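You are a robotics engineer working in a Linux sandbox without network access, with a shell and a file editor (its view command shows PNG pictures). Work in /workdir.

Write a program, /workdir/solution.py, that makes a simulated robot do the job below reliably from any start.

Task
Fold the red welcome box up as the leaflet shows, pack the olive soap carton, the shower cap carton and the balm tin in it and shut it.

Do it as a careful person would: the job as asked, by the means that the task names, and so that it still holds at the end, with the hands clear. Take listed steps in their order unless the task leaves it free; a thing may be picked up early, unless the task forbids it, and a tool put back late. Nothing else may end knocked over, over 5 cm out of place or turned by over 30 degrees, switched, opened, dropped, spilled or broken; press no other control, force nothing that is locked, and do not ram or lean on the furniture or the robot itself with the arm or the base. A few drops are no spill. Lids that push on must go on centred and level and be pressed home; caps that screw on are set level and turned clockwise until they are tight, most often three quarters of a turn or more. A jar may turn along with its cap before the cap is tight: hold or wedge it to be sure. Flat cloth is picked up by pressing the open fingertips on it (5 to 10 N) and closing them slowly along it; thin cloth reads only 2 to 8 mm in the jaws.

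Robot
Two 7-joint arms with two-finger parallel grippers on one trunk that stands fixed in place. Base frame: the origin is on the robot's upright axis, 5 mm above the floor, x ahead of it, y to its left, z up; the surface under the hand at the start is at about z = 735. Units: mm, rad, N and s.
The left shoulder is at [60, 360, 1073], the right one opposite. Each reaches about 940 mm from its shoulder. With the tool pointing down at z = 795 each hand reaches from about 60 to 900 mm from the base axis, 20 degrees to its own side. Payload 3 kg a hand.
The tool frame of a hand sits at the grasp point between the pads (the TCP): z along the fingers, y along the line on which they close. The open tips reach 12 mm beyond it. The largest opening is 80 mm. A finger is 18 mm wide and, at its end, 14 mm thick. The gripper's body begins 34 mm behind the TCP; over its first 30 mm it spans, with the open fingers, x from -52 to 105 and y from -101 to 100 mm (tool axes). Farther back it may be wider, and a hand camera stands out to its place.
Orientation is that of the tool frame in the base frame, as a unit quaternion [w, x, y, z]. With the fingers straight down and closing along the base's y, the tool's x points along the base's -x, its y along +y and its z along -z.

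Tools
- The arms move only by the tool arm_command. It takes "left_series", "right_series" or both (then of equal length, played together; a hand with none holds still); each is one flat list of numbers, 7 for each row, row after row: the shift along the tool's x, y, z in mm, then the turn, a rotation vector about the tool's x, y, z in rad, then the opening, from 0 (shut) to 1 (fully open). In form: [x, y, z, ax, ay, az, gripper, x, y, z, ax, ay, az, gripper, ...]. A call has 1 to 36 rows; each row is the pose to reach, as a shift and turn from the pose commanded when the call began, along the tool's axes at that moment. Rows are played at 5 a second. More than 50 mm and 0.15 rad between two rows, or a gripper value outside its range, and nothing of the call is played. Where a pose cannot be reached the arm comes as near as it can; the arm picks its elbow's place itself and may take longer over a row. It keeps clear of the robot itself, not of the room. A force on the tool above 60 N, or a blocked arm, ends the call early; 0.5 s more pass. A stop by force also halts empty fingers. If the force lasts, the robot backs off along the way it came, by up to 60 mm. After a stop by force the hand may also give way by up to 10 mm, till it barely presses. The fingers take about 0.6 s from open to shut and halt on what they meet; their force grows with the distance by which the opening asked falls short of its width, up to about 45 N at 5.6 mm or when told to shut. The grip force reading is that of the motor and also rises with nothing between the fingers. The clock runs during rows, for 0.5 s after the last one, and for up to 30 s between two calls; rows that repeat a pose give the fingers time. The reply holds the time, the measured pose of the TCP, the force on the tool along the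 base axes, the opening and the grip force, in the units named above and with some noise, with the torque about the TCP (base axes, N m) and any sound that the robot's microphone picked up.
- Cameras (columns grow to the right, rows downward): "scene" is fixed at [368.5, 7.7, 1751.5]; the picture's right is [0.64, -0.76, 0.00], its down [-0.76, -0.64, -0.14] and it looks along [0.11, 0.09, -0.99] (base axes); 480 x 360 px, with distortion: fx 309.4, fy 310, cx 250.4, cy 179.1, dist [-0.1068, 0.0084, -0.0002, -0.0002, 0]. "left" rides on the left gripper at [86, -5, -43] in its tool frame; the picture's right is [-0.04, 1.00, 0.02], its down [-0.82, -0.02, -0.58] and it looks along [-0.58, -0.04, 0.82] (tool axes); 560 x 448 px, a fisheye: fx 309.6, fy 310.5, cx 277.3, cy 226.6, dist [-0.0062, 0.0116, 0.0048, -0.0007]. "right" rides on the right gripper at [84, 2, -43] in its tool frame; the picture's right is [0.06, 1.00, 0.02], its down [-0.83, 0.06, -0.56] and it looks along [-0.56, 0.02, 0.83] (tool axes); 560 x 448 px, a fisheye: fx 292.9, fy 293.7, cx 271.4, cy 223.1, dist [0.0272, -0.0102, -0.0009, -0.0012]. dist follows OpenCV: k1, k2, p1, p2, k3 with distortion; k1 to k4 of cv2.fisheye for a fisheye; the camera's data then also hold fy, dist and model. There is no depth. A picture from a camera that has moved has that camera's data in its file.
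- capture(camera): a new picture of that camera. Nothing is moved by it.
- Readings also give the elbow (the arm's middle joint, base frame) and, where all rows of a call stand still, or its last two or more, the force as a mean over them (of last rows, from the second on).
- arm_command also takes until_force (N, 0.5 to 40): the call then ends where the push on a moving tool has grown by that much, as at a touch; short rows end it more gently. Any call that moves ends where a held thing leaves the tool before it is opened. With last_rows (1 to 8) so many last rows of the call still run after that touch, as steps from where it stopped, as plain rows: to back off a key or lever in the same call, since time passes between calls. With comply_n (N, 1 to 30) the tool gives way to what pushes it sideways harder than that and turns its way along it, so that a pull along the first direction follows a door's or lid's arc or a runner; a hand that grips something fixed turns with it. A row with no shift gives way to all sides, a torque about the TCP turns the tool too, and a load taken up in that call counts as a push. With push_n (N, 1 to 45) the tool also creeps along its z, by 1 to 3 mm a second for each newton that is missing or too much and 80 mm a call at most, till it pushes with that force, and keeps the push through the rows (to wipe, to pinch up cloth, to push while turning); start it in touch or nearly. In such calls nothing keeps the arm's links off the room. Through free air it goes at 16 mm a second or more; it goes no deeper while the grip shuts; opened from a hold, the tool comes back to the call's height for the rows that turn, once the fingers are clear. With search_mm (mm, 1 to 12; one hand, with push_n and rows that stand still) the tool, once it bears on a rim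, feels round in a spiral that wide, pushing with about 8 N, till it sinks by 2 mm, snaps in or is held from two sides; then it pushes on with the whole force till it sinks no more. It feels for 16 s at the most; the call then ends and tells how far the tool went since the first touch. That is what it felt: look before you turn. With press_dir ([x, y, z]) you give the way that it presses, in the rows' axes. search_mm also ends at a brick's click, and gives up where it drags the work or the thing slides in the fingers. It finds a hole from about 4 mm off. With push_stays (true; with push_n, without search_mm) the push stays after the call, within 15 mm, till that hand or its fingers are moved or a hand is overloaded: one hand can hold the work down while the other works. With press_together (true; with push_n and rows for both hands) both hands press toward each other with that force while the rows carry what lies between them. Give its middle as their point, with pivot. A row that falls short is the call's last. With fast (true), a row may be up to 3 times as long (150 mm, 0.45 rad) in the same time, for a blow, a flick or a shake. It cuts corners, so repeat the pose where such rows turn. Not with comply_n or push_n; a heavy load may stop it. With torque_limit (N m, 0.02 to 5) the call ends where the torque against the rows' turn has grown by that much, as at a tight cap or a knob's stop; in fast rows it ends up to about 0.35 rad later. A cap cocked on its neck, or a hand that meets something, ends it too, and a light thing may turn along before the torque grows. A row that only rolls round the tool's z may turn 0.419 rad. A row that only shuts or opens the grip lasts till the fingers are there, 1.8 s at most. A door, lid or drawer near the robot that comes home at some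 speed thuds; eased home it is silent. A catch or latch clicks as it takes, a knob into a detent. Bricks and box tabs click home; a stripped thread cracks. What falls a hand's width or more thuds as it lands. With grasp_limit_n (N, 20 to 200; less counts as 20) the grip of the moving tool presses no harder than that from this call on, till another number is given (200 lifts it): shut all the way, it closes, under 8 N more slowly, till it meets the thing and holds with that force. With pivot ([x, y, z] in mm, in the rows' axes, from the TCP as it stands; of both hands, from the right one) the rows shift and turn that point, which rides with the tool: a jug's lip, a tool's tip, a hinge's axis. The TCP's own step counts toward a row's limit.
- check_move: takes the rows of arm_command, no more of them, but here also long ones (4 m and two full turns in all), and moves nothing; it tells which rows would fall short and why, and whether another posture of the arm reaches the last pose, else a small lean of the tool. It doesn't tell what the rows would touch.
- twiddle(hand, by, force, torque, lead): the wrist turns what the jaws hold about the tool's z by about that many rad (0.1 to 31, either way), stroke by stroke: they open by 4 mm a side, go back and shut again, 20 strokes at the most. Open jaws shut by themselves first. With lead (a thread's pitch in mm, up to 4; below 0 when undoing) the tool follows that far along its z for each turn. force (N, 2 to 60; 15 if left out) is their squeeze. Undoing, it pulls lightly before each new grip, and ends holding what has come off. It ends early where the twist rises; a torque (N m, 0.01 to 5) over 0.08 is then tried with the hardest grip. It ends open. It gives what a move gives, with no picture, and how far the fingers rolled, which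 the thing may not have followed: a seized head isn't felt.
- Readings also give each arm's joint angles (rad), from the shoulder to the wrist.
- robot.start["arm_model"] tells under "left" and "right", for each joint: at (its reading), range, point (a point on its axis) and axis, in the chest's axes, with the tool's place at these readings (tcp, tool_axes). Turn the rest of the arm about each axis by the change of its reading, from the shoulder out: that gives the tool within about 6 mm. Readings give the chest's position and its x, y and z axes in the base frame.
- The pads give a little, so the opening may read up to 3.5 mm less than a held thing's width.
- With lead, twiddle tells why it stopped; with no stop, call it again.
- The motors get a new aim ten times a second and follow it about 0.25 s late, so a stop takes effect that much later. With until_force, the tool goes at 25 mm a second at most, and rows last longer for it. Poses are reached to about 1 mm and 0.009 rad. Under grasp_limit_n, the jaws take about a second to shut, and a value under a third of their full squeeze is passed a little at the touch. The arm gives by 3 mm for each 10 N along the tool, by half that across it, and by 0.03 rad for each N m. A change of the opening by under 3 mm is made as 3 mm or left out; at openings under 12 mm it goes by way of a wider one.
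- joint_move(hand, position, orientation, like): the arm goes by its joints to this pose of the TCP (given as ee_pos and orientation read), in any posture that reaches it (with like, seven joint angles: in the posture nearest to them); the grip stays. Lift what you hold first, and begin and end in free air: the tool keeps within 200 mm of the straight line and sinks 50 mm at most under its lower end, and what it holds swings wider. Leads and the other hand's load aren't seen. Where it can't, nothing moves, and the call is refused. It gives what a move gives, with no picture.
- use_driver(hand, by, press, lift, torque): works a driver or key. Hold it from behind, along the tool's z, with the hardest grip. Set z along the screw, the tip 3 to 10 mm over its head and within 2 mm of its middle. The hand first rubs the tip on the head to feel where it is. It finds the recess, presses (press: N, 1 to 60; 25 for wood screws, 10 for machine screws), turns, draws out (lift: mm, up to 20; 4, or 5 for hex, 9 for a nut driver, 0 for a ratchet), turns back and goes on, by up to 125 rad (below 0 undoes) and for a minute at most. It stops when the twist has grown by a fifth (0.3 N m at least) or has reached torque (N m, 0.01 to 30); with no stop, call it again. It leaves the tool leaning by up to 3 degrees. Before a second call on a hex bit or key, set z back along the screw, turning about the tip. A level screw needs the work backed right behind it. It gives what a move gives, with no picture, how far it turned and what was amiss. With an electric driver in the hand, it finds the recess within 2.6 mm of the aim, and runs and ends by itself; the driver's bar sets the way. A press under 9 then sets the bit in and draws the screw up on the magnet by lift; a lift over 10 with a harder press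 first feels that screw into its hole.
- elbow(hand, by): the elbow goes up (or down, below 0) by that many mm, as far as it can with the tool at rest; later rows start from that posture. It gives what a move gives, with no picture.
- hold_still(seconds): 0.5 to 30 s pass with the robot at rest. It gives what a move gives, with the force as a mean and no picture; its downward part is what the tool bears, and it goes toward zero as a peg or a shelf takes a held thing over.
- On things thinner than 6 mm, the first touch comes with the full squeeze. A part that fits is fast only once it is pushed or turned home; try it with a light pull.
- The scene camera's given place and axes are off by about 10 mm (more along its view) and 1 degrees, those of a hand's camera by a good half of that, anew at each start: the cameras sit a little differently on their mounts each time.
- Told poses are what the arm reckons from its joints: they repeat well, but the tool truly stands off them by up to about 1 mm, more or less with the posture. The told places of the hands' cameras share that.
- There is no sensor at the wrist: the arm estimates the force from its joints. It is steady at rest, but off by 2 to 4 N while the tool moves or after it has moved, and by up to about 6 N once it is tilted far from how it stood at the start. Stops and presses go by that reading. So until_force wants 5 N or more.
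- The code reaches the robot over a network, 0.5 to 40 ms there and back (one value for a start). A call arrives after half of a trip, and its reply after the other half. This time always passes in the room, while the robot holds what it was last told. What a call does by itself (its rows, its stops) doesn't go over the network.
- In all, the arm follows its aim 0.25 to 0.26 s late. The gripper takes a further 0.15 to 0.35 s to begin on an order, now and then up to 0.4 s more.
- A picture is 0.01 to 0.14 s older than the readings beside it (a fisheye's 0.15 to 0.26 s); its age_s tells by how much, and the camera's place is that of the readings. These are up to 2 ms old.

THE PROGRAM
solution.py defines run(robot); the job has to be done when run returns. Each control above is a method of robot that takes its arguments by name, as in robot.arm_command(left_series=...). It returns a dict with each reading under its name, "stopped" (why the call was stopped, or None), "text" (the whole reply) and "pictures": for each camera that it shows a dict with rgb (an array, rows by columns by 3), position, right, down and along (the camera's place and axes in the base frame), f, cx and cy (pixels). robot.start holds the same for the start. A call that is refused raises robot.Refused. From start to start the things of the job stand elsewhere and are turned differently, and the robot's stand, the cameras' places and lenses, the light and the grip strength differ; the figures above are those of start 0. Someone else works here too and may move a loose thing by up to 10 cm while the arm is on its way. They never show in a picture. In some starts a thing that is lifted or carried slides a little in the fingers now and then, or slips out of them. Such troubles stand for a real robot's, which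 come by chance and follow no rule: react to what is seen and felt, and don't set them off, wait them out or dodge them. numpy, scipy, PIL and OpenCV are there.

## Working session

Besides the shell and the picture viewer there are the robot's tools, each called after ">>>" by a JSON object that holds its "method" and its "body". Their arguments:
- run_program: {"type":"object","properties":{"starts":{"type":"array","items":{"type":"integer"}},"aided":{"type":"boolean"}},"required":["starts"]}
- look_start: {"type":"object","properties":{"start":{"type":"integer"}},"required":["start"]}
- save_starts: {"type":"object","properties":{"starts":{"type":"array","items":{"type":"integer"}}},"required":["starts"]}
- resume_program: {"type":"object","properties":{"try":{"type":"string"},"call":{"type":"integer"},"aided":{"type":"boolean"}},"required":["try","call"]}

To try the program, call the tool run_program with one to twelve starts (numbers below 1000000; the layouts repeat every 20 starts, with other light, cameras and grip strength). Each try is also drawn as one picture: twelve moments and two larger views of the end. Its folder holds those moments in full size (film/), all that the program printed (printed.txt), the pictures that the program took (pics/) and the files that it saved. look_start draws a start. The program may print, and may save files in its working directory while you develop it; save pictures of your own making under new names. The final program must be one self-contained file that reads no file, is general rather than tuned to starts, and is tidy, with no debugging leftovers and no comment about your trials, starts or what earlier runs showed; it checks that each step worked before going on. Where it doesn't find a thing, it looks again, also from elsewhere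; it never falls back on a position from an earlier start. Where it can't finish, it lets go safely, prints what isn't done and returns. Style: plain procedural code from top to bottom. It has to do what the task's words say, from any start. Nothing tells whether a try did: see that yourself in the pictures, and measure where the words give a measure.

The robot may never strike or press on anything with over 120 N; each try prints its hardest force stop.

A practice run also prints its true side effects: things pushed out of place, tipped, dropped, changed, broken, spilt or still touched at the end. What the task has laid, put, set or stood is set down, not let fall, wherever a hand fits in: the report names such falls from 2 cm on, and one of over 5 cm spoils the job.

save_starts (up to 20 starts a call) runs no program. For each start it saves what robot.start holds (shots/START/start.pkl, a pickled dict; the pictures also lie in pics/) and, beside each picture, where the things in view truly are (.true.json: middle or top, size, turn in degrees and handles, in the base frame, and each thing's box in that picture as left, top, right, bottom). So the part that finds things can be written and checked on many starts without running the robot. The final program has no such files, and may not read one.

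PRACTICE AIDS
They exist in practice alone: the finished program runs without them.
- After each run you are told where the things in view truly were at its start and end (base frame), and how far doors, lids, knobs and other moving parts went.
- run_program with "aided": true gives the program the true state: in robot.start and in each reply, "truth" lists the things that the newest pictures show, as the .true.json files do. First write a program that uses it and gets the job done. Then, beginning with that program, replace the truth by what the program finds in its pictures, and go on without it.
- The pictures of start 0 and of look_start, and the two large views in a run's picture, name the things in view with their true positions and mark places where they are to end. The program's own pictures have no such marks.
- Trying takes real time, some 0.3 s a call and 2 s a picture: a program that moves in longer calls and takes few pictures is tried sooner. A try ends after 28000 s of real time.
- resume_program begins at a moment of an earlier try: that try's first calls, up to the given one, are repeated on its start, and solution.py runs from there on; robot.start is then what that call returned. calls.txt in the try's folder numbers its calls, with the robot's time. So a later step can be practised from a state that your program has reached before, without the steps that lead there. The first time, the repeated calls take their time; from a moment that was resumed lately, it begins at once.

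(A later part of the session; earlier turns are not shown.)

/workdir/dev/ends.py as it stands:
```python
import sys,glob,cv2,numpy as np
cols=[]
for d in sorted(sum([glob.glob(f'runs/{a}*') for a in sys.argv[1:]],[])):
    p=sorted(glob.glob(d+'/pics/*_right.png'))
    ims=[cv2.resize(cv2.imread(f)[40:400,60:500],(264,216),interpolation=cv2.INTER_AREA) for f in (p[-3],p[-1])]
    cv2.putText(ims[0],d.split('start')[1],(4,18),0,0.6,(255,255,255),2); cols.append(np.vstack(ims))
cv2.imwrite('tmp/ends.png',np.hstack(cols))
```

View /workdir/tmp/ends.png

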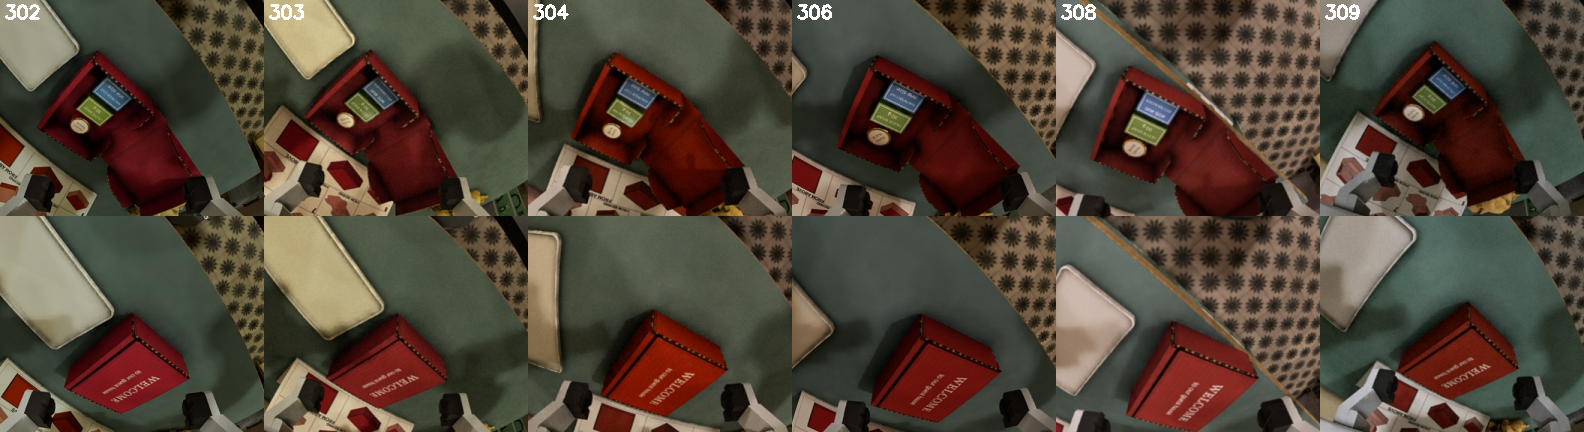

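>>> {"method": "run_program", "body": {"starts": [310,311,312,313,316,318]}}

```text
start 310: the program ran to its end; ended at 906 s after 412 calls; force stops 0; side effects: none; picture: runs/079_start310/film.png
truly, at the start (base frame, mm): red welcome box middle [517.0, 195.0, 732.0], turned -177.0 degrees; olive soap carton middle [429.0, -197.0, 744.0], turned -143.0 degrees; red welcome box inside top [517.0, 193.0, 733.0], turned -177.0 degrees; shower cap carton middle [500.0, -209.0, 743.0], turned -141.0 degrees; balm tin middle [368.0, -137.0, 743.0], turned -124.0 degrees; red welcome box front wall middle [513.0, 287.0, 732.0], turned to -0.0 degrees (shut 90.0, open 0.0); red welcome box right side middle [405.0, 190.0, 732.0], turned to -0.0 degrees (shut 90.0, open 0.0); red welcome box back wall middle [521.0, 103.0, 732.0], turned to -0.0 degrees (shut 90.0, open 0.0); red welcome box wall top middle [512.0, 316.0, 732.0], turned to -0.0 degrees (shut 90.0, open 0.0); red welcome box right front ear middle [401.0, 282.0, 732.0], turned to -0.0 degrees (shut 90.0, open 0.0); fire extinguisher middle [619.0, -464.0, 895.0], turned 173.0 degrees; red welcome box right back ear middle [410.0, 98.0, 732.0], turned to 0.0 degrees (shut 90.0, open 0.0); red welcome box inner wall middle [510.0, 345.0, 732.0], turned to -0.0 degrees (shut 90.0, open 0.0); red welcome box left side middle [629.0, 200.0, 732.0], turned to -0.0 degrees (shut 90.0, open 0.0); red welcome box left front ear middle [625.0, 293.0, 732.0], turned to -0.0 degrees (shut 90.0, open 0.0); red welcome box left back ear middle [633.0, 109.0, 732.0], turned to 0.0 degrees (shut 90.0, open 0.0)
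truly, at the end (base frame, mm): red welcome box wall top middle [517.0, -15.0, 783.0], turned to 89.4 degrees (shut 90.0, open 0.0); red welcome box left lid wing middle [447.0, 65.0, 764.0], turned to 90.1 degrees (shut 90.0, open 0.0); red welcome box back wall middle [537.0, 115.0, 757.0], turned to 87.5 degrees (shut 90.0, open 0.0); red welcome box left side middle [441.0, 61.0, 757.0], turned to 89.3 degrees (shut 90.0, open 0.0); red welcome box right lid wing middle [609.0, 39.0, 764.0], turned to 89.7 degrees (shut 90.0, open 0.0); red welcome box lid flap middle [518.0, -7.0, 762.0], turned to 86.8 degrees (shut 90.0, open 0.0); red welcome box front wall middle [517.0, -18.0, 757.0], turned to 89.5 degrees (shut 90.0, open 0.0); red welcome box lid middle [528.0, 55.0, 783.0], turned to 92.4 degrees (shut 90.0, open 0.0); red welcome box inner wall middle [518.0, -11.0, 758.0], turned to 90.2 degrees (shut 90.0, open 0.0); red welcome box right side middle [612.0, 34.0, 757.0], turned to 90.3 degrees (shut 90.0, open 0.0); toiletries tray middle [444.0, -184.0, 736.0], turned 72.0 degrees; box leaflet middle [788.0, -20.0, 863.0], turned -92.0 degrees; yellow t-shirt middle [740.0, 520.0, 758.0], its own corners (two of the hem, then the upper outer ends) [[680.0, 546.0, 732.0], [698.0, 456.0, 732.0], [724.0, 425.0, 731.0], [706.0, 607.0, 731.0]], the middle of its top edge [836.0, 487.0, 732.0], 20% lying open; dispenser board middle [603.0, 100.0, 521.0], turned -97.0 degrees
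truly, parts that move: red welcome box front wall turns from 90 (shut) to 0 (open) degrees: -0 at the start, -0 to 91.4 on the way, 89.5 at the end; red welcome box right side turns from 90 (shut) to 0 (open) degrees: -0 at the start, -0 to 140.8 on the way, 90.3 at the end; red welcome box back wall turns from 90 (shut) to 0 (open) degrees: -0 at the start, -0.6 to 90.5 on the way, 87.5 at the end; red welcome box wall top turns from 90 (shut) to 0 (open) degrees: -0 at the start, -0.2 to 96.7 on the way, 89.4 at the end; red welcome box right front ear turns from 90 (shut) to 0 (open) degrees: -0 at the start, -12.9 to 150.4 on the way, 89.6 at the end; red welcome box right back ear turns from 90 (shut) to 0 (open) degrees: 0 at the start, -12.9 to 153.3 on the way, 89.5 at the end; red welcome box inner wall turns from 90 (shut) to 0 (open) degrees: -0 at the start, -0 to 109.1 on the way, 90.2 at the end; red welcome box left side turns from 90 (shut) to 0 (open) degrees: -0 at the start, -0 to 139.7 on the way, 89.3 at the end

start 311: the program ran to its end; ended at 852 s after 388 calls; force stops 0; side effects: none; picture: runs/079_start311/film.png
truly, at the start (base frame, mm): red welcome box middle [620.0, 204.0, 745.0], turned 162.0 degrees; olive soap carton middle [521.0, -197.0, 758.0], turned -96.0 degrees; red welcome box inside top [619.0, 203.0, 746.0], turned 162.0 degrees; shower cap carton middle [592.0, -187.0, 757.0], turned 140.0 degrees; balm tin middle [658.0, -162.0, 756.0], turned 133.0 degrees; toiletries tray middle [580.0, -182.0, 750.0], turned -76.0 degrees; red welcome box lid flap middle [540.0, -45.0, 745.0], turned to 0.0 degrees (shut 90.0, open 0.0); fire extinguisher middle [773.0, -442.0, 913.0], turned 176.0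 degrees; red welcome box right back ear middle [485.0, 151.0, 745.0], turned to 0.0 degrees (shut 90.0, open 0.0); red welcome box right side middle [513.0, 238.0, 745.0], turned to -0.0 degrees (shut 90.0, open 0.0); red welcome box back wall middle [592.0, 116.0, 745.0], turned to -0.0 degrees (shut 90.0, open 0.0); red welcome box left lid wing middle [661.0, 0.0, 745.0], turned to 0.0 degrees (shut 90.0, open 0.0); red welcome box right lid wing middle [468.0, 61.0, 745.0], turned to 0.0 degrees (shut 90.0, open 0.0); red welcome box lid middle [565.0, 33.0, 745.0], turned to -0.0 degrees (shut 90.0, open 0.0); red welcome box right front ear middle [541.0, 326.0, 745.0], turned to -0.0 degrees (shut 90.0, open 0.0); red welcome box front wall middle [648.0, 292.0, 745.0], turned to -0.0 degrees (shut 90.0, open 0.0)
truly, at the end (base frame, mm): red welcome box right back ear middle [600.0, 109.0, 770.0], turned to 89.5 degrees (shut 90.0, open 0.0); red welcome box left lid wing middle [461.0, 48.0, 777.0], turned to 90.0 degrees (shut 90.0, open 0.0); red welcome box left side middle [456.0, 43.0, 770.0], turned to 89.3 degrees (shut 90.0, open 0.0); red welcome box wall top middle [544.0, -19.0, 796.0], turned to 89.0 degrees (shut 90.0, open 0.0); red welcome box right lid wing middle [625.0, 50.0, 777.0], turned to 89.5 degrees (shut 90.0, open 0.0); red welcome box right side middle [629.0, 46.0, 770.0], turned to 90.4 degrees (shut 90.0, open 0.0); red welcome box back wall middle [542.0, 113.0, 770.0], turned to 87.5 degrees (shut 90.0, open 0.0); red welcome box lid middle [543.0, 52.0, 796.0], turned to 92.4 degrees (shut 90.0, open 0.0); red welcome box lid flap middle [544.0, -10.0, 775.0], turned to 87.1 degrees (shut 90.0, open 0.0); red welcome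 box front wall middle [544.0, -22.0, 770.0], turned to 89.4 degrees (shut 90.0, open 0.0); red welcome box inner wall middle [544.0, -15.0, 771.0], turned to 90.3 degrees (shut 90.0, open 0.0); box leaflet middle [886.0, 68.0, 876.0], turned -98.0 degrees; toiletries tray middle [580.0, -182.0, 750.0], turned -76.0 degrees
truly, parts that move: red welcome box lid flap turns from 90 (shut) to 0 (open) degrees: 0 at the start, 0 to 115.5 on the way, 87.1 at the end; red welcome box right back ear turns from 90 (shut) to 0 (open) degrees: 0 at the start, -10.2 to 153.8 on the way, 89.5 at the end; red welcome box right side turns from 90 (shut) to 0 (open) degrees: -0 at the start, -0 to 139.5 on the way, 90.4 at the end; red welcome box back wall turns from 90 (shut) to 0 (open) degrees: -0 at the start, -0.4 to 90.6 on the way, 87.5 at the end; red welcome box left lid wing turns from 90 (shut) to 0 (open) degrees: 0 at the start, 0 to 154.6 on the way, 90 at the end; red welcome box right lid wing turns from 90 (shut) to 0 (open) degrees: 0 at the start, 0 to 153.7 on the way, 89.5 at the end; red welcome box lid turns from 90 (shut) to 0 (open) degrees: -0 at the start, -0.5 to 92.4 on the way, 92.4 at the end; red welcome box right front ear turns from 90 (shut) to 0 (open) degrees: -0 at the start, -10.2 to 150.9 on the way, 89.6 at the end

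start 312: the program ran to its end; ended at 816 s after 376 calls; force stops 0; side effects: none; picture: runs/079_start312/film.png
truly, at the start (base frame, mm): red welcome box middle [492.0, 163.0, 746.0], turned 23.0 degrees; olive soap carton middle [653.0, -167.0, 759.0], turned -97.0 degrees; red welcome box inside top [491.0, 165.0, 748.0], turned 23.0 degrees; shower cap carton middle [581.0, -144.0, 758.0], turned -100.0 degrees; balm tin middle [502.0, -152.0, 758.0], turned -158.0 degrees; red welcome box right back ear middle [560.0, 291.0, 746.0], turned to 0.0 degrees (shut 90.0, open 0.0); red welcome box back wall middle [456.0, 248.0, 746.0], turned to -0.0 degrees (shut 90.0, open 0.0); red welcome box right side middle [595.0, 207.0, 746.0], turned to -0.0 degrees (shut 90.0, open 0.0); red welcome box right lid wing middle [514.0, 370.0, 746.0], turned to 0.0 degrees (shut 90.0, open 0.0); red welcome box lid middle [422.0, 329.0, 746.0], turned to -0.0 degrees (shut 90.0, open 0.0); red welcome box right front ear middle [631.0, 122.0, 746.0], turned to -0.0 degrees (shut 90.0, open 0.0); red welcome box front wall middle [528.0, 78.0, 746.0], turned to -0.0 degrees (shut 90.0, open 0.0); toiletries tray middle [579.0, -162.0, 751.0], turned 97.0 degrees; red welcome box left back ear middle [353.0, 204.0, 746.0], turned to 0.0 degrees (shut 90.0, open 0.0); red welcome box left side middle [389.0, 120.0, 746.0], turned to -0.0 degrees (shut 90.0, open 0.0); red welcome box wall top middle [539.0, 52.0, 746.0], turned to -0.0 degrees (shut 90.0, open 0.0)
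truly, at the end (base frame, mm): red welcome box right back ear middle [600.0, 110.0, 772.0], turned to 89.5 degrees (shut 90.0, open 0.0); red welcome box left lid wing middle [461.0, 48.0, 778.0], turned to 89.4 degrees (shut 90.0, open 0.0); red welcome box left side middle [456.0, 44.0, 772.0], turned to 89.3 degrees (shut 90.0, open 0.0); red welcome box right lid wing middle [625.0, 51.0, 778.0], turned to 90.3 degrees (shut 90.0, open 0.0); red welcome box wall top middle [544.0, -18.0, 797.0], turned to 88.7 degrees (shut 90.0, open 0.0); red welcome box right side middle [630.0, 47.0, 772.0], turned to 90.1 degrees (shut 90.0, open 0.0); red welcome box back wall middle [542.0, 113.0, 772.0], turned to 87.5 degrees (shut 90.0, open 0.0); red welcome box lid middle [543.0, 53.0, 797.0], turned to 92.4 degrees (shut 90.0, open 0.0); red welcome box lid flap middle [544.0, -10.0, 776.0], turned to 87.2 degrees (shut 90.0, open 0.0); red welcome box front wall middle [544.0, -21.0, 772.0], turned to 89.4 degrees (shut 90.0, open 0.0); red welcome box inner wall middle [544.0, -14.0, 772.0], turned to 90.6 degrees (shut 90.0, open 0.0); box leaflet middle [841.0, 159.0, 877.0], turned -78.0 degrees; toiletries tray middle [578.0, -162.0, 751.0], turned 97.0 degrees
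truly, parts that move: red welcome box right back ear turns from 90 (shut) to 0 (open) degrees: 0 at the start, -12.7 to 153.2 on the way, 89.5 at the end; red welcome box back wall turns from 90 (shut) to 0 (open) degrees: -0 at the start, -0.6 to 90.5 on the way, 87.5 at the end; red welcome box right side turns from 90 (shut) to 0 (open) degrees: -0 at the start, -0 to 140.7 on the way, 90.1 at the end; red welcome box right lid wing turns from 90 (shut) to 0 (open) degrees: 0 at the start, 0 to 154.4 on the way, 90.3 at the end; red welcome box lid turns from 90 (shut) to 0 (open) degrees: -0 at the start, -0.3 to 92.4 on the way, 92.4 at the end; red welcome box right front ear turns from 90 (shut) to 0 (open) degrees: -0 at the start, -12.7 to 151.1 on the way, 89.6 at the end; red welcome box front wall turns from 90 (shut) to 0 (open) degrees: -0 at the start, -0.1 to 91.3 on the way, 89.4 at the end; red welcome box left back ear turns from 90 (shut) to 0 (open) degrees: 0 at the start, -11.9 to 152.2 on the way, 89.4 at the end

start 313: the program ran to its end; ended at 859 s after 396 calls; force stops 0; side effects: none; picture: runs/079_start313/film.png
truly, at the start (base frame, mm): red welcome box middle [508.0, 214.0, 747.0], turned 174.0 degrees; olive soap carton middle [447.0, -182.0, 760.0], turned -23.0 degrees; red welcome box inside top [508.0, 212.0, 749.0], turned 174.0 degrees; shower cap carton middle [521.0, -225.0, 759.0], turned -133.0 degrees; balm tin middle [595.0, -259.0, 759.0], turned -77.0 degrees; fire extinguisher middle [712.0, -462.0, 912.0], turned 176.0 degrees; toiletries tray middle [529.0, -206.0, 752.0], turned -113.0 degrees; red welcome box front wall middle [518.0, 305.0, 747.0], turned to -0.0 degrees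 (shut 90.0, open 0.0); red welcome box back wall middle [498.0, 122.0, 747.0], turned to -0.0 degrees (shut 90.0, open 0.0); red welcome box right side middle [396.0, 226.0, 747.0], turned to -0.0 degrees (shut 90.0, open 0.0); red welcome box left side middle [619.0, 201.0, 747.0], turned to -0.0 degrees (shut 90.0, open 0.0); red welcome box wall top middle [521.0, 334.0, 747.0], turned to -0.0 degrees (shut 90.0, open 0.0); red welcome box right back ear middle [386.0, 135.0, 747.0], turned to 0.0 degrees (shut 90.0, open 0.0); red welcome box right front ear middle [407.0, 318.0, 747.0], turned to -0.0 degrees (shut 90.0, open 0.0); red welcome box left back ear middle [609.0, 110.0, 747.0], turned to 0.0 degrees (shut 90.0, open 0.0); red welcome box left front ear middle [629.0, 293.0, 747.0], turned to -0.0 degrees (shut 90.0, open 0.0)
truly, at the end (base frame, mm): red welcome box right back ear middle [599.0, 111.0, 773.0], turned to 89.5 degrees (shut 90.0, open 0.0); red welcome box left lid wing middle [460.0, 50.0, 779.0], turned to 90.1 degrees (shut 90.0, open 0.0); red welcome box wall top middle [543.0, -16.0, 798.0], turned to 88.8 degrees (shut 90.0, open 0.0); red welcome box left side middle [455.0, 46.0, 773.0], turned to 89.3 degrees (shut 90.0, open 0.0); red welcome box right lid wing middle [624.0, 52.0, 779.0], turned to 90.2 degrees (shut 90.0, open 0.0); red welcome box right side middle [629.0, 48.0, 773.0], turned to 89.9 degrees (shut 90.0, open 0.0); red welcome box back wall middle [541.0, 115.0, 773.0], turned to 87.5 degrees (shut 90.0, open 0.0); red welcome box lid middle [542.0, 54.0, 798.0], turned to 92.4 degrees (shut 90.0, open 0.0); red welcome box lid flap middle [543.0, -8.0, 777.0], turned to 87.2 degrees (shut 90.0,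 open 0.0); red welcome box front wall middle [543.0, -20.0, 773.0], turned to 89.4 degrees (shut 90.0, open 0.0); red welcome box inner wall middle [543.0, -13.0, 773.0], turned to 90.4 degrees (shut 90.0, open 0.0); box leaflet middle [844.0, 133.0, 878.0], turned -94.0 degrees; toiletries tray middle [530.0, -200.0, 752.0], turned -112.0 degrees; yellow t-shirt middle [778.0, 525.0, 774.0], its own corners (two of the hem, then the upper outer ends) [[717.0, 547.0, 747.0], [739.0, 458.0, 747.0], [768.0, 429.0, 747.0], [740.0, 610.0, 747.0]], the middle of its top edge [876.0, 498.0, 747.0], 20% lying open
truly, parts that move: red welcome box front wall turns from 90 (shut) to 0 (open) degrees: -0 at the start, -0 to 91.4 on the way, 89.4 at the end; red welcome box back wall turns from 90 (shut) to 0 (open) degrees: -0 at the start, -0.6 to 90.6 on the way, 87.5 at the end; red welcome box right side turns from 90 (shut) to 0 (open) degrees: -0 at the start, -0 to 140.4 on the way, 89.9 at the end; red welcome box left side turns from 90 (shut) to 0 (open) degrees: -0 at the start, -0 to 140.6 on the way, 89.3 at the end; red welcome box wall top turns from 90 (shut) to 0 (open) degrees: -0 at the start, -0.2 to 97.4 on the way, 88.8 at the end; red welcome box right back ear turns from 90 (shut) to 0 (open) degrees: 0 at the start, -12.1 to 150.4 on the way, 89.5 at the end; red welcome box right front ear turns from 90 (shut) to 0 (open) degrees: -0 at the start, -12.1 to 151.2 on the way, 89.6 at the end; red welcome box left back ear turns from 90 (shut) to 0 (open) degrees: 0 at the start, -12.5 to 150.9 on the way, 89.5 at the end

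start 316: the program ran to its end; ended at 824 s after 378 calls; force stops 0; side effects: none; picture: runs/079_start316/film.png
truly, at the start (base frame, mm): red welcome box middle [586.0, 183.0, 733.0], turned 28.0 degrees; olive soap carton middle [685.0, -223.0, 744.0], turned -76.0 degrees; red welcome box inside top [585.0, 185.0, 734.0], turned 28.0 degrees; shower cap carton middle [665.0, -144.0, 744.0], turned 71.0 degrees; balm tin middle [702.0, -39.0, 744.0], turned 177.0 degrees; red welcome box back wall middle [543.0, 265.0, 733.0], turned to -0.0 degrees (shut 90.0, open 0.0); red welcome box lid middle [503.0, 342.0, 733.0], turned to -0.0 degrees (shut 90.0, open 0.0); toiletries tray middle [691.0, -138.0, 737.0], turned -12.0 degrees; red welcome box right back ear middle [643.0, 316.0, 733.0], turned to 0.0 degrees (shut 90.0, open 0.0); red welcome box left back ear middle [444.0, 213.0, 733.0], turned to 0.0 degrees (shut 90.0, open 0.0); red welcome box right lid wing middle [591.0, 391.0, 733.0], turned to 0.0 degrees (shut 90.0, open 0.0); red welcome box left lid wing middle [412.0, 298.0, 733.0], turned to 0.0 degrees (shut 90.0, open 0.0); red welcome box right side middle [685.0, 235.0, 733.0], turned to -0.0 degrees (shut 90.0, open 0.0); red welcome box left side middle [486.0, 131.0, 733.0], turned to -0.0 degrees (shut 90.0, open 0.0); red welcome box lid flap middle [465.0, 415.0, 733.0], turned to 0.0 degrees (shut 90.0, open 0.0); red welcome box front wall middle [628.0, 101.0, 733.0], turned to -0.0 degrees (shut 90.0, open 0.0)
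truly, at the end (base frame, mm): shower cap carton middle [530.0, 120.0, 743.0], turned 81.0 degrees; red welcome box right back ear middle [647.0, 167.0, 758.0], turned to 89.5 degrees (shut 90.0, open 0.0); red welcome box wall top middle [571.0, 50.0, 784.0], turned to 88.9 degrees (shut 90.0, open 0.0); red welcome box left lid wing middle [500.0, 129.0, 765.0], turned to 90.1 degrees (shut 90.0, open 0.0); red welcome box back wall middle [590.0, 180.0, 759.0], turned to 87.5 degrees (shut 90.0, open 0.0); red welcome box left side middle [495.0, 125.0, 759.0], turned to 89.3 degrees (shut 90.0, open 0.0); red welcome box right lid wing middle [662.0, 105.0, 765.0], turned to 89.8 degrees (shut 90.0, open 0.0); red welcome box lid flap middle [573.0, 58.0, 763.0], turned to 87.2 degrees (shut 90.0, open 0.0); red welcome box front wall middle [571.0, 47.0, 759.0], turned to 89.4 degrees (shut 90.0, open 0.0); red welcome box lid middle [582.0, 120.0, 784.0], turned to 92.4 degrees (shut 90.0, open 0.0); red welcome box inner wall middle [572.0, 54.0, 759.0], turned to 90.3 degrees (shut 90.0, open 0.0); red welcome box right side middle [666.0, 100.0, 759.0], turned to 90.1 degrees (shut 90.0, open 0.0); box leaflet middle [987.0, 92.0, 864.0], turned -80.0 degrees; toiletries tray middle [691.0, -139.0, 737.0], turned -12.0 degrees; yellow t-shirt middle [752.0, 591.0, 759.0], its own corners (two of the hem, then the upper outer ends) [[687.0, 592.0, 733.0], [736.0, 515.0, 733.0], [772.0, 496.0, 733.0], [689.0, 659.0, 733.0]], the middle of its top edge [854.0, 595.0, 733.0], 20% lying open
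truly, parts that move: red welcome box back wall turns from 90 (shut) to 0 (open) degrees: -0 at the start, -0.6 to 90.6 on the way, 87.5 at the end; red welcome box lid turns from 90 (shut) to 0 (open) degrees: -0 at the start, -0.2 to 92.4 on the way, 92.4 at the end; red welcome box right back ear turns from 90 (shut) to 0 (open) degrees: 0 at the start, -12.3 to 153.1 on the way, 89.5 at the end; red welcome box left back ear turns from 90 (shut) to 0 (open) degrees: 0 at the start, -7.2 to 152.2 on the way, 89.5 at the end; red welcome box right lid wing turns from 90 (shut) to 0 (open) degrees: 0 at the start, 0 to 153.6 on the way, 89.8 at the end; red welcome box left lid wing turns from 90 (shut) to 0 (open) degrees: 0 at the start, 0 to 154.3 on the way, 90.1 at the end; red welcome box right side turns from 90 (shut) to 0 (open) degrees: -0 at the start, -0 to 140.5 on the way, 90.1 at the end; red welcome box left side turns from 90 (shut) to 0 (open) degrees: -0 at the start, -0 to 138.1 on the way, 89.3 at the end

start 318: the program ran to its end; ended at 899 s after 420 calls; force stops 0; side effects: none; picture: runs/079_start318/film.png
truly, at the start (base frame, mm): red welcome box middle [567.0, 247.0, 741.0], turned 164.0 degrees; olive soap carton middle [529.0, -200.0, 753.0], turned 131.0 degrees; red welcome box inside top [567.0, 245.0, 742.0], turned 164.0 degrees; shower cap carton middle [634.0, -197.0, 752.0], turned -31.0 degrees; balm tin middle [459.0, -164.0, 751.0], turned 43.0 degrees; red welcome box right side middle [460.0, 278.0, 741.0], turned to -0.0 degrees (shut 90.0, open 0.0); toiletries tray middle [549.0, -189.0, 745.0], turned 72.0 degrees; red welcome box right front ear middle [485.0, 367.0, 741.0],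 turned to -0.0 degrees (shut 90.0, open 0.0); red welcome box front wall middle [593.0, 336.0, 741.0], turned to -0.0 degrees (shut 90.0, open 0.0); red welcome box right back ear middle [434.0, 190.0, 741.0], turned to 0.0 degrees (shut 90.0, open 0.0); red welcome box back wall middle [542.0, 158.0, 741.0], turned to -0.0 degrees (shut 90.0, open 0.0); red welcome box wall top middle [601.0, 363.0, 741.0], turned to -0.0 degrees (shut 90.0, open 0.0); red welcome box inner wall middle [609.0, 391.0, 741.0], turned to -0.0 degrees (shut 90.0, open 0.0); red welcome box left side middle [675.0, 216.0, 741.0], turned to -0.0 degrees (shut 90.0, open 0.0); fire extinguisher middle [804.0, -422.0, 908.0], turned -177.0 degrees; red welcome box right lid wing middle [420.0, 100.0, 741.0], turned to 0.0 degrees (shut 90.0, open 0.0)
truly, at the end (base frame, mm): red welcome box right back ear middle [599.0, 116.0, 766.0], turned to 89.5 degrees (shut 90.0, open 0.0); red welcome box left lid wing middle [460.0, 52.0, 773.0], turned to 89.9 degrees (shut 90.0, open 0.0); red welcome box left side middle [456.0, 49.0, 766.0], turned to 89.2 degrees (shut 90.0, open 0.0); red welcome box wall top middle [544.0, -12.0, 792.0], turned to 88.9 degrees (shut 90.0, open 0.0); red welcome box right lid wing middle [624.0, 56.0, 773.0], turned to 90.3 degrees (shut 90.0, open 0.0); red welcome box right side middle [629.0, 53.0, 766.0], turned to 89.9 degrees (shut 90.0, open 0.0); red welcome box back wall middle [541.0, 118.0, 766.0], turned to 88.7 degrees (shut 90.0, open 0.0); red welcome box lid middle [542.0, 57.0, 792.0], turned to 91.1 degrees (shut 90.0, open 0.0); red welcome box lid flap middle [544.0, -5.0, 771.0], turned to 88.8 degrees (shut 90.0, open 0.0); red welcome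 box front wall middle [544.0, -16.0, 766.0], turned to 89.4 degrees (shut 90.0, open 0.0); red welcome box inner wall middle [544.0, -9.0, 767.0], turned to 90.3 degrees (shut 90.0, open 0.0); toiletries tray middle [549.0, -189.0, 745.0], turned 72.0 degrees; box leaflet middle [930.0, 33.0, 872.0], turned -88.0 degrees; yellow t-shirt middle [760.0, 563.0, 767.0], its own corners (two of the hem, then the upper outer ends) [[697.0, 578.0, 741.0], [729.0, 493.0, 741.0], [761.0, 467.0, 740.0], [713.0, 643.0, 740.0]], the middle of its top edge [861.0, 547.0, 741.0], 20% lying open
truly, parts that move: red welcome box right side turns from 90 (shut) to 0 (open) degrees: -0 at the start, -0 to 140.8 on the way, 89.9 at the end; red welcome box right front ear turns from 90 (shut) to 0 (open) degrees: -0 at the start, -13 to 152.3 on the way, 89.6 at the end; red welcome box front wall turns from 90 (shut) to 0 (open) degrees: -0 at the start, -0 to 91.4 on the way, 89.4 at the end; red welcome box right back ear turns from 90 (shut) to 0 (open) degrees: 0 at the start, -13 to 154 on the way, 89.5 at the end; red welcome box back wall turns from 90 (shut) to 0 (open) degrees: -0 at the start, -0.3 to 90.6 on the way, 88.7 at the end; red welcome box wall top turns from 90 (shut) to 0 (open) degrees: -0 at the start, -0.4 to 97.7 on the way, 88.9 at the end; red welcome box inner wall turns from 90 (shut) to 0 (open) degrees: -0 at the start, -0.2 to 111 on the way, 90.3 at the end; red welcome box left side turns from 90 (shut) to 0 (open) degrees: -0 at the start, -0 to 141.6 on the way, 89.2 at the end
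```

```bash
cd /workdir && python3 dev/ends.py 079 && cmp solution.py tmp/final_078.py && echo unchanged
```

```text
unchanged
```

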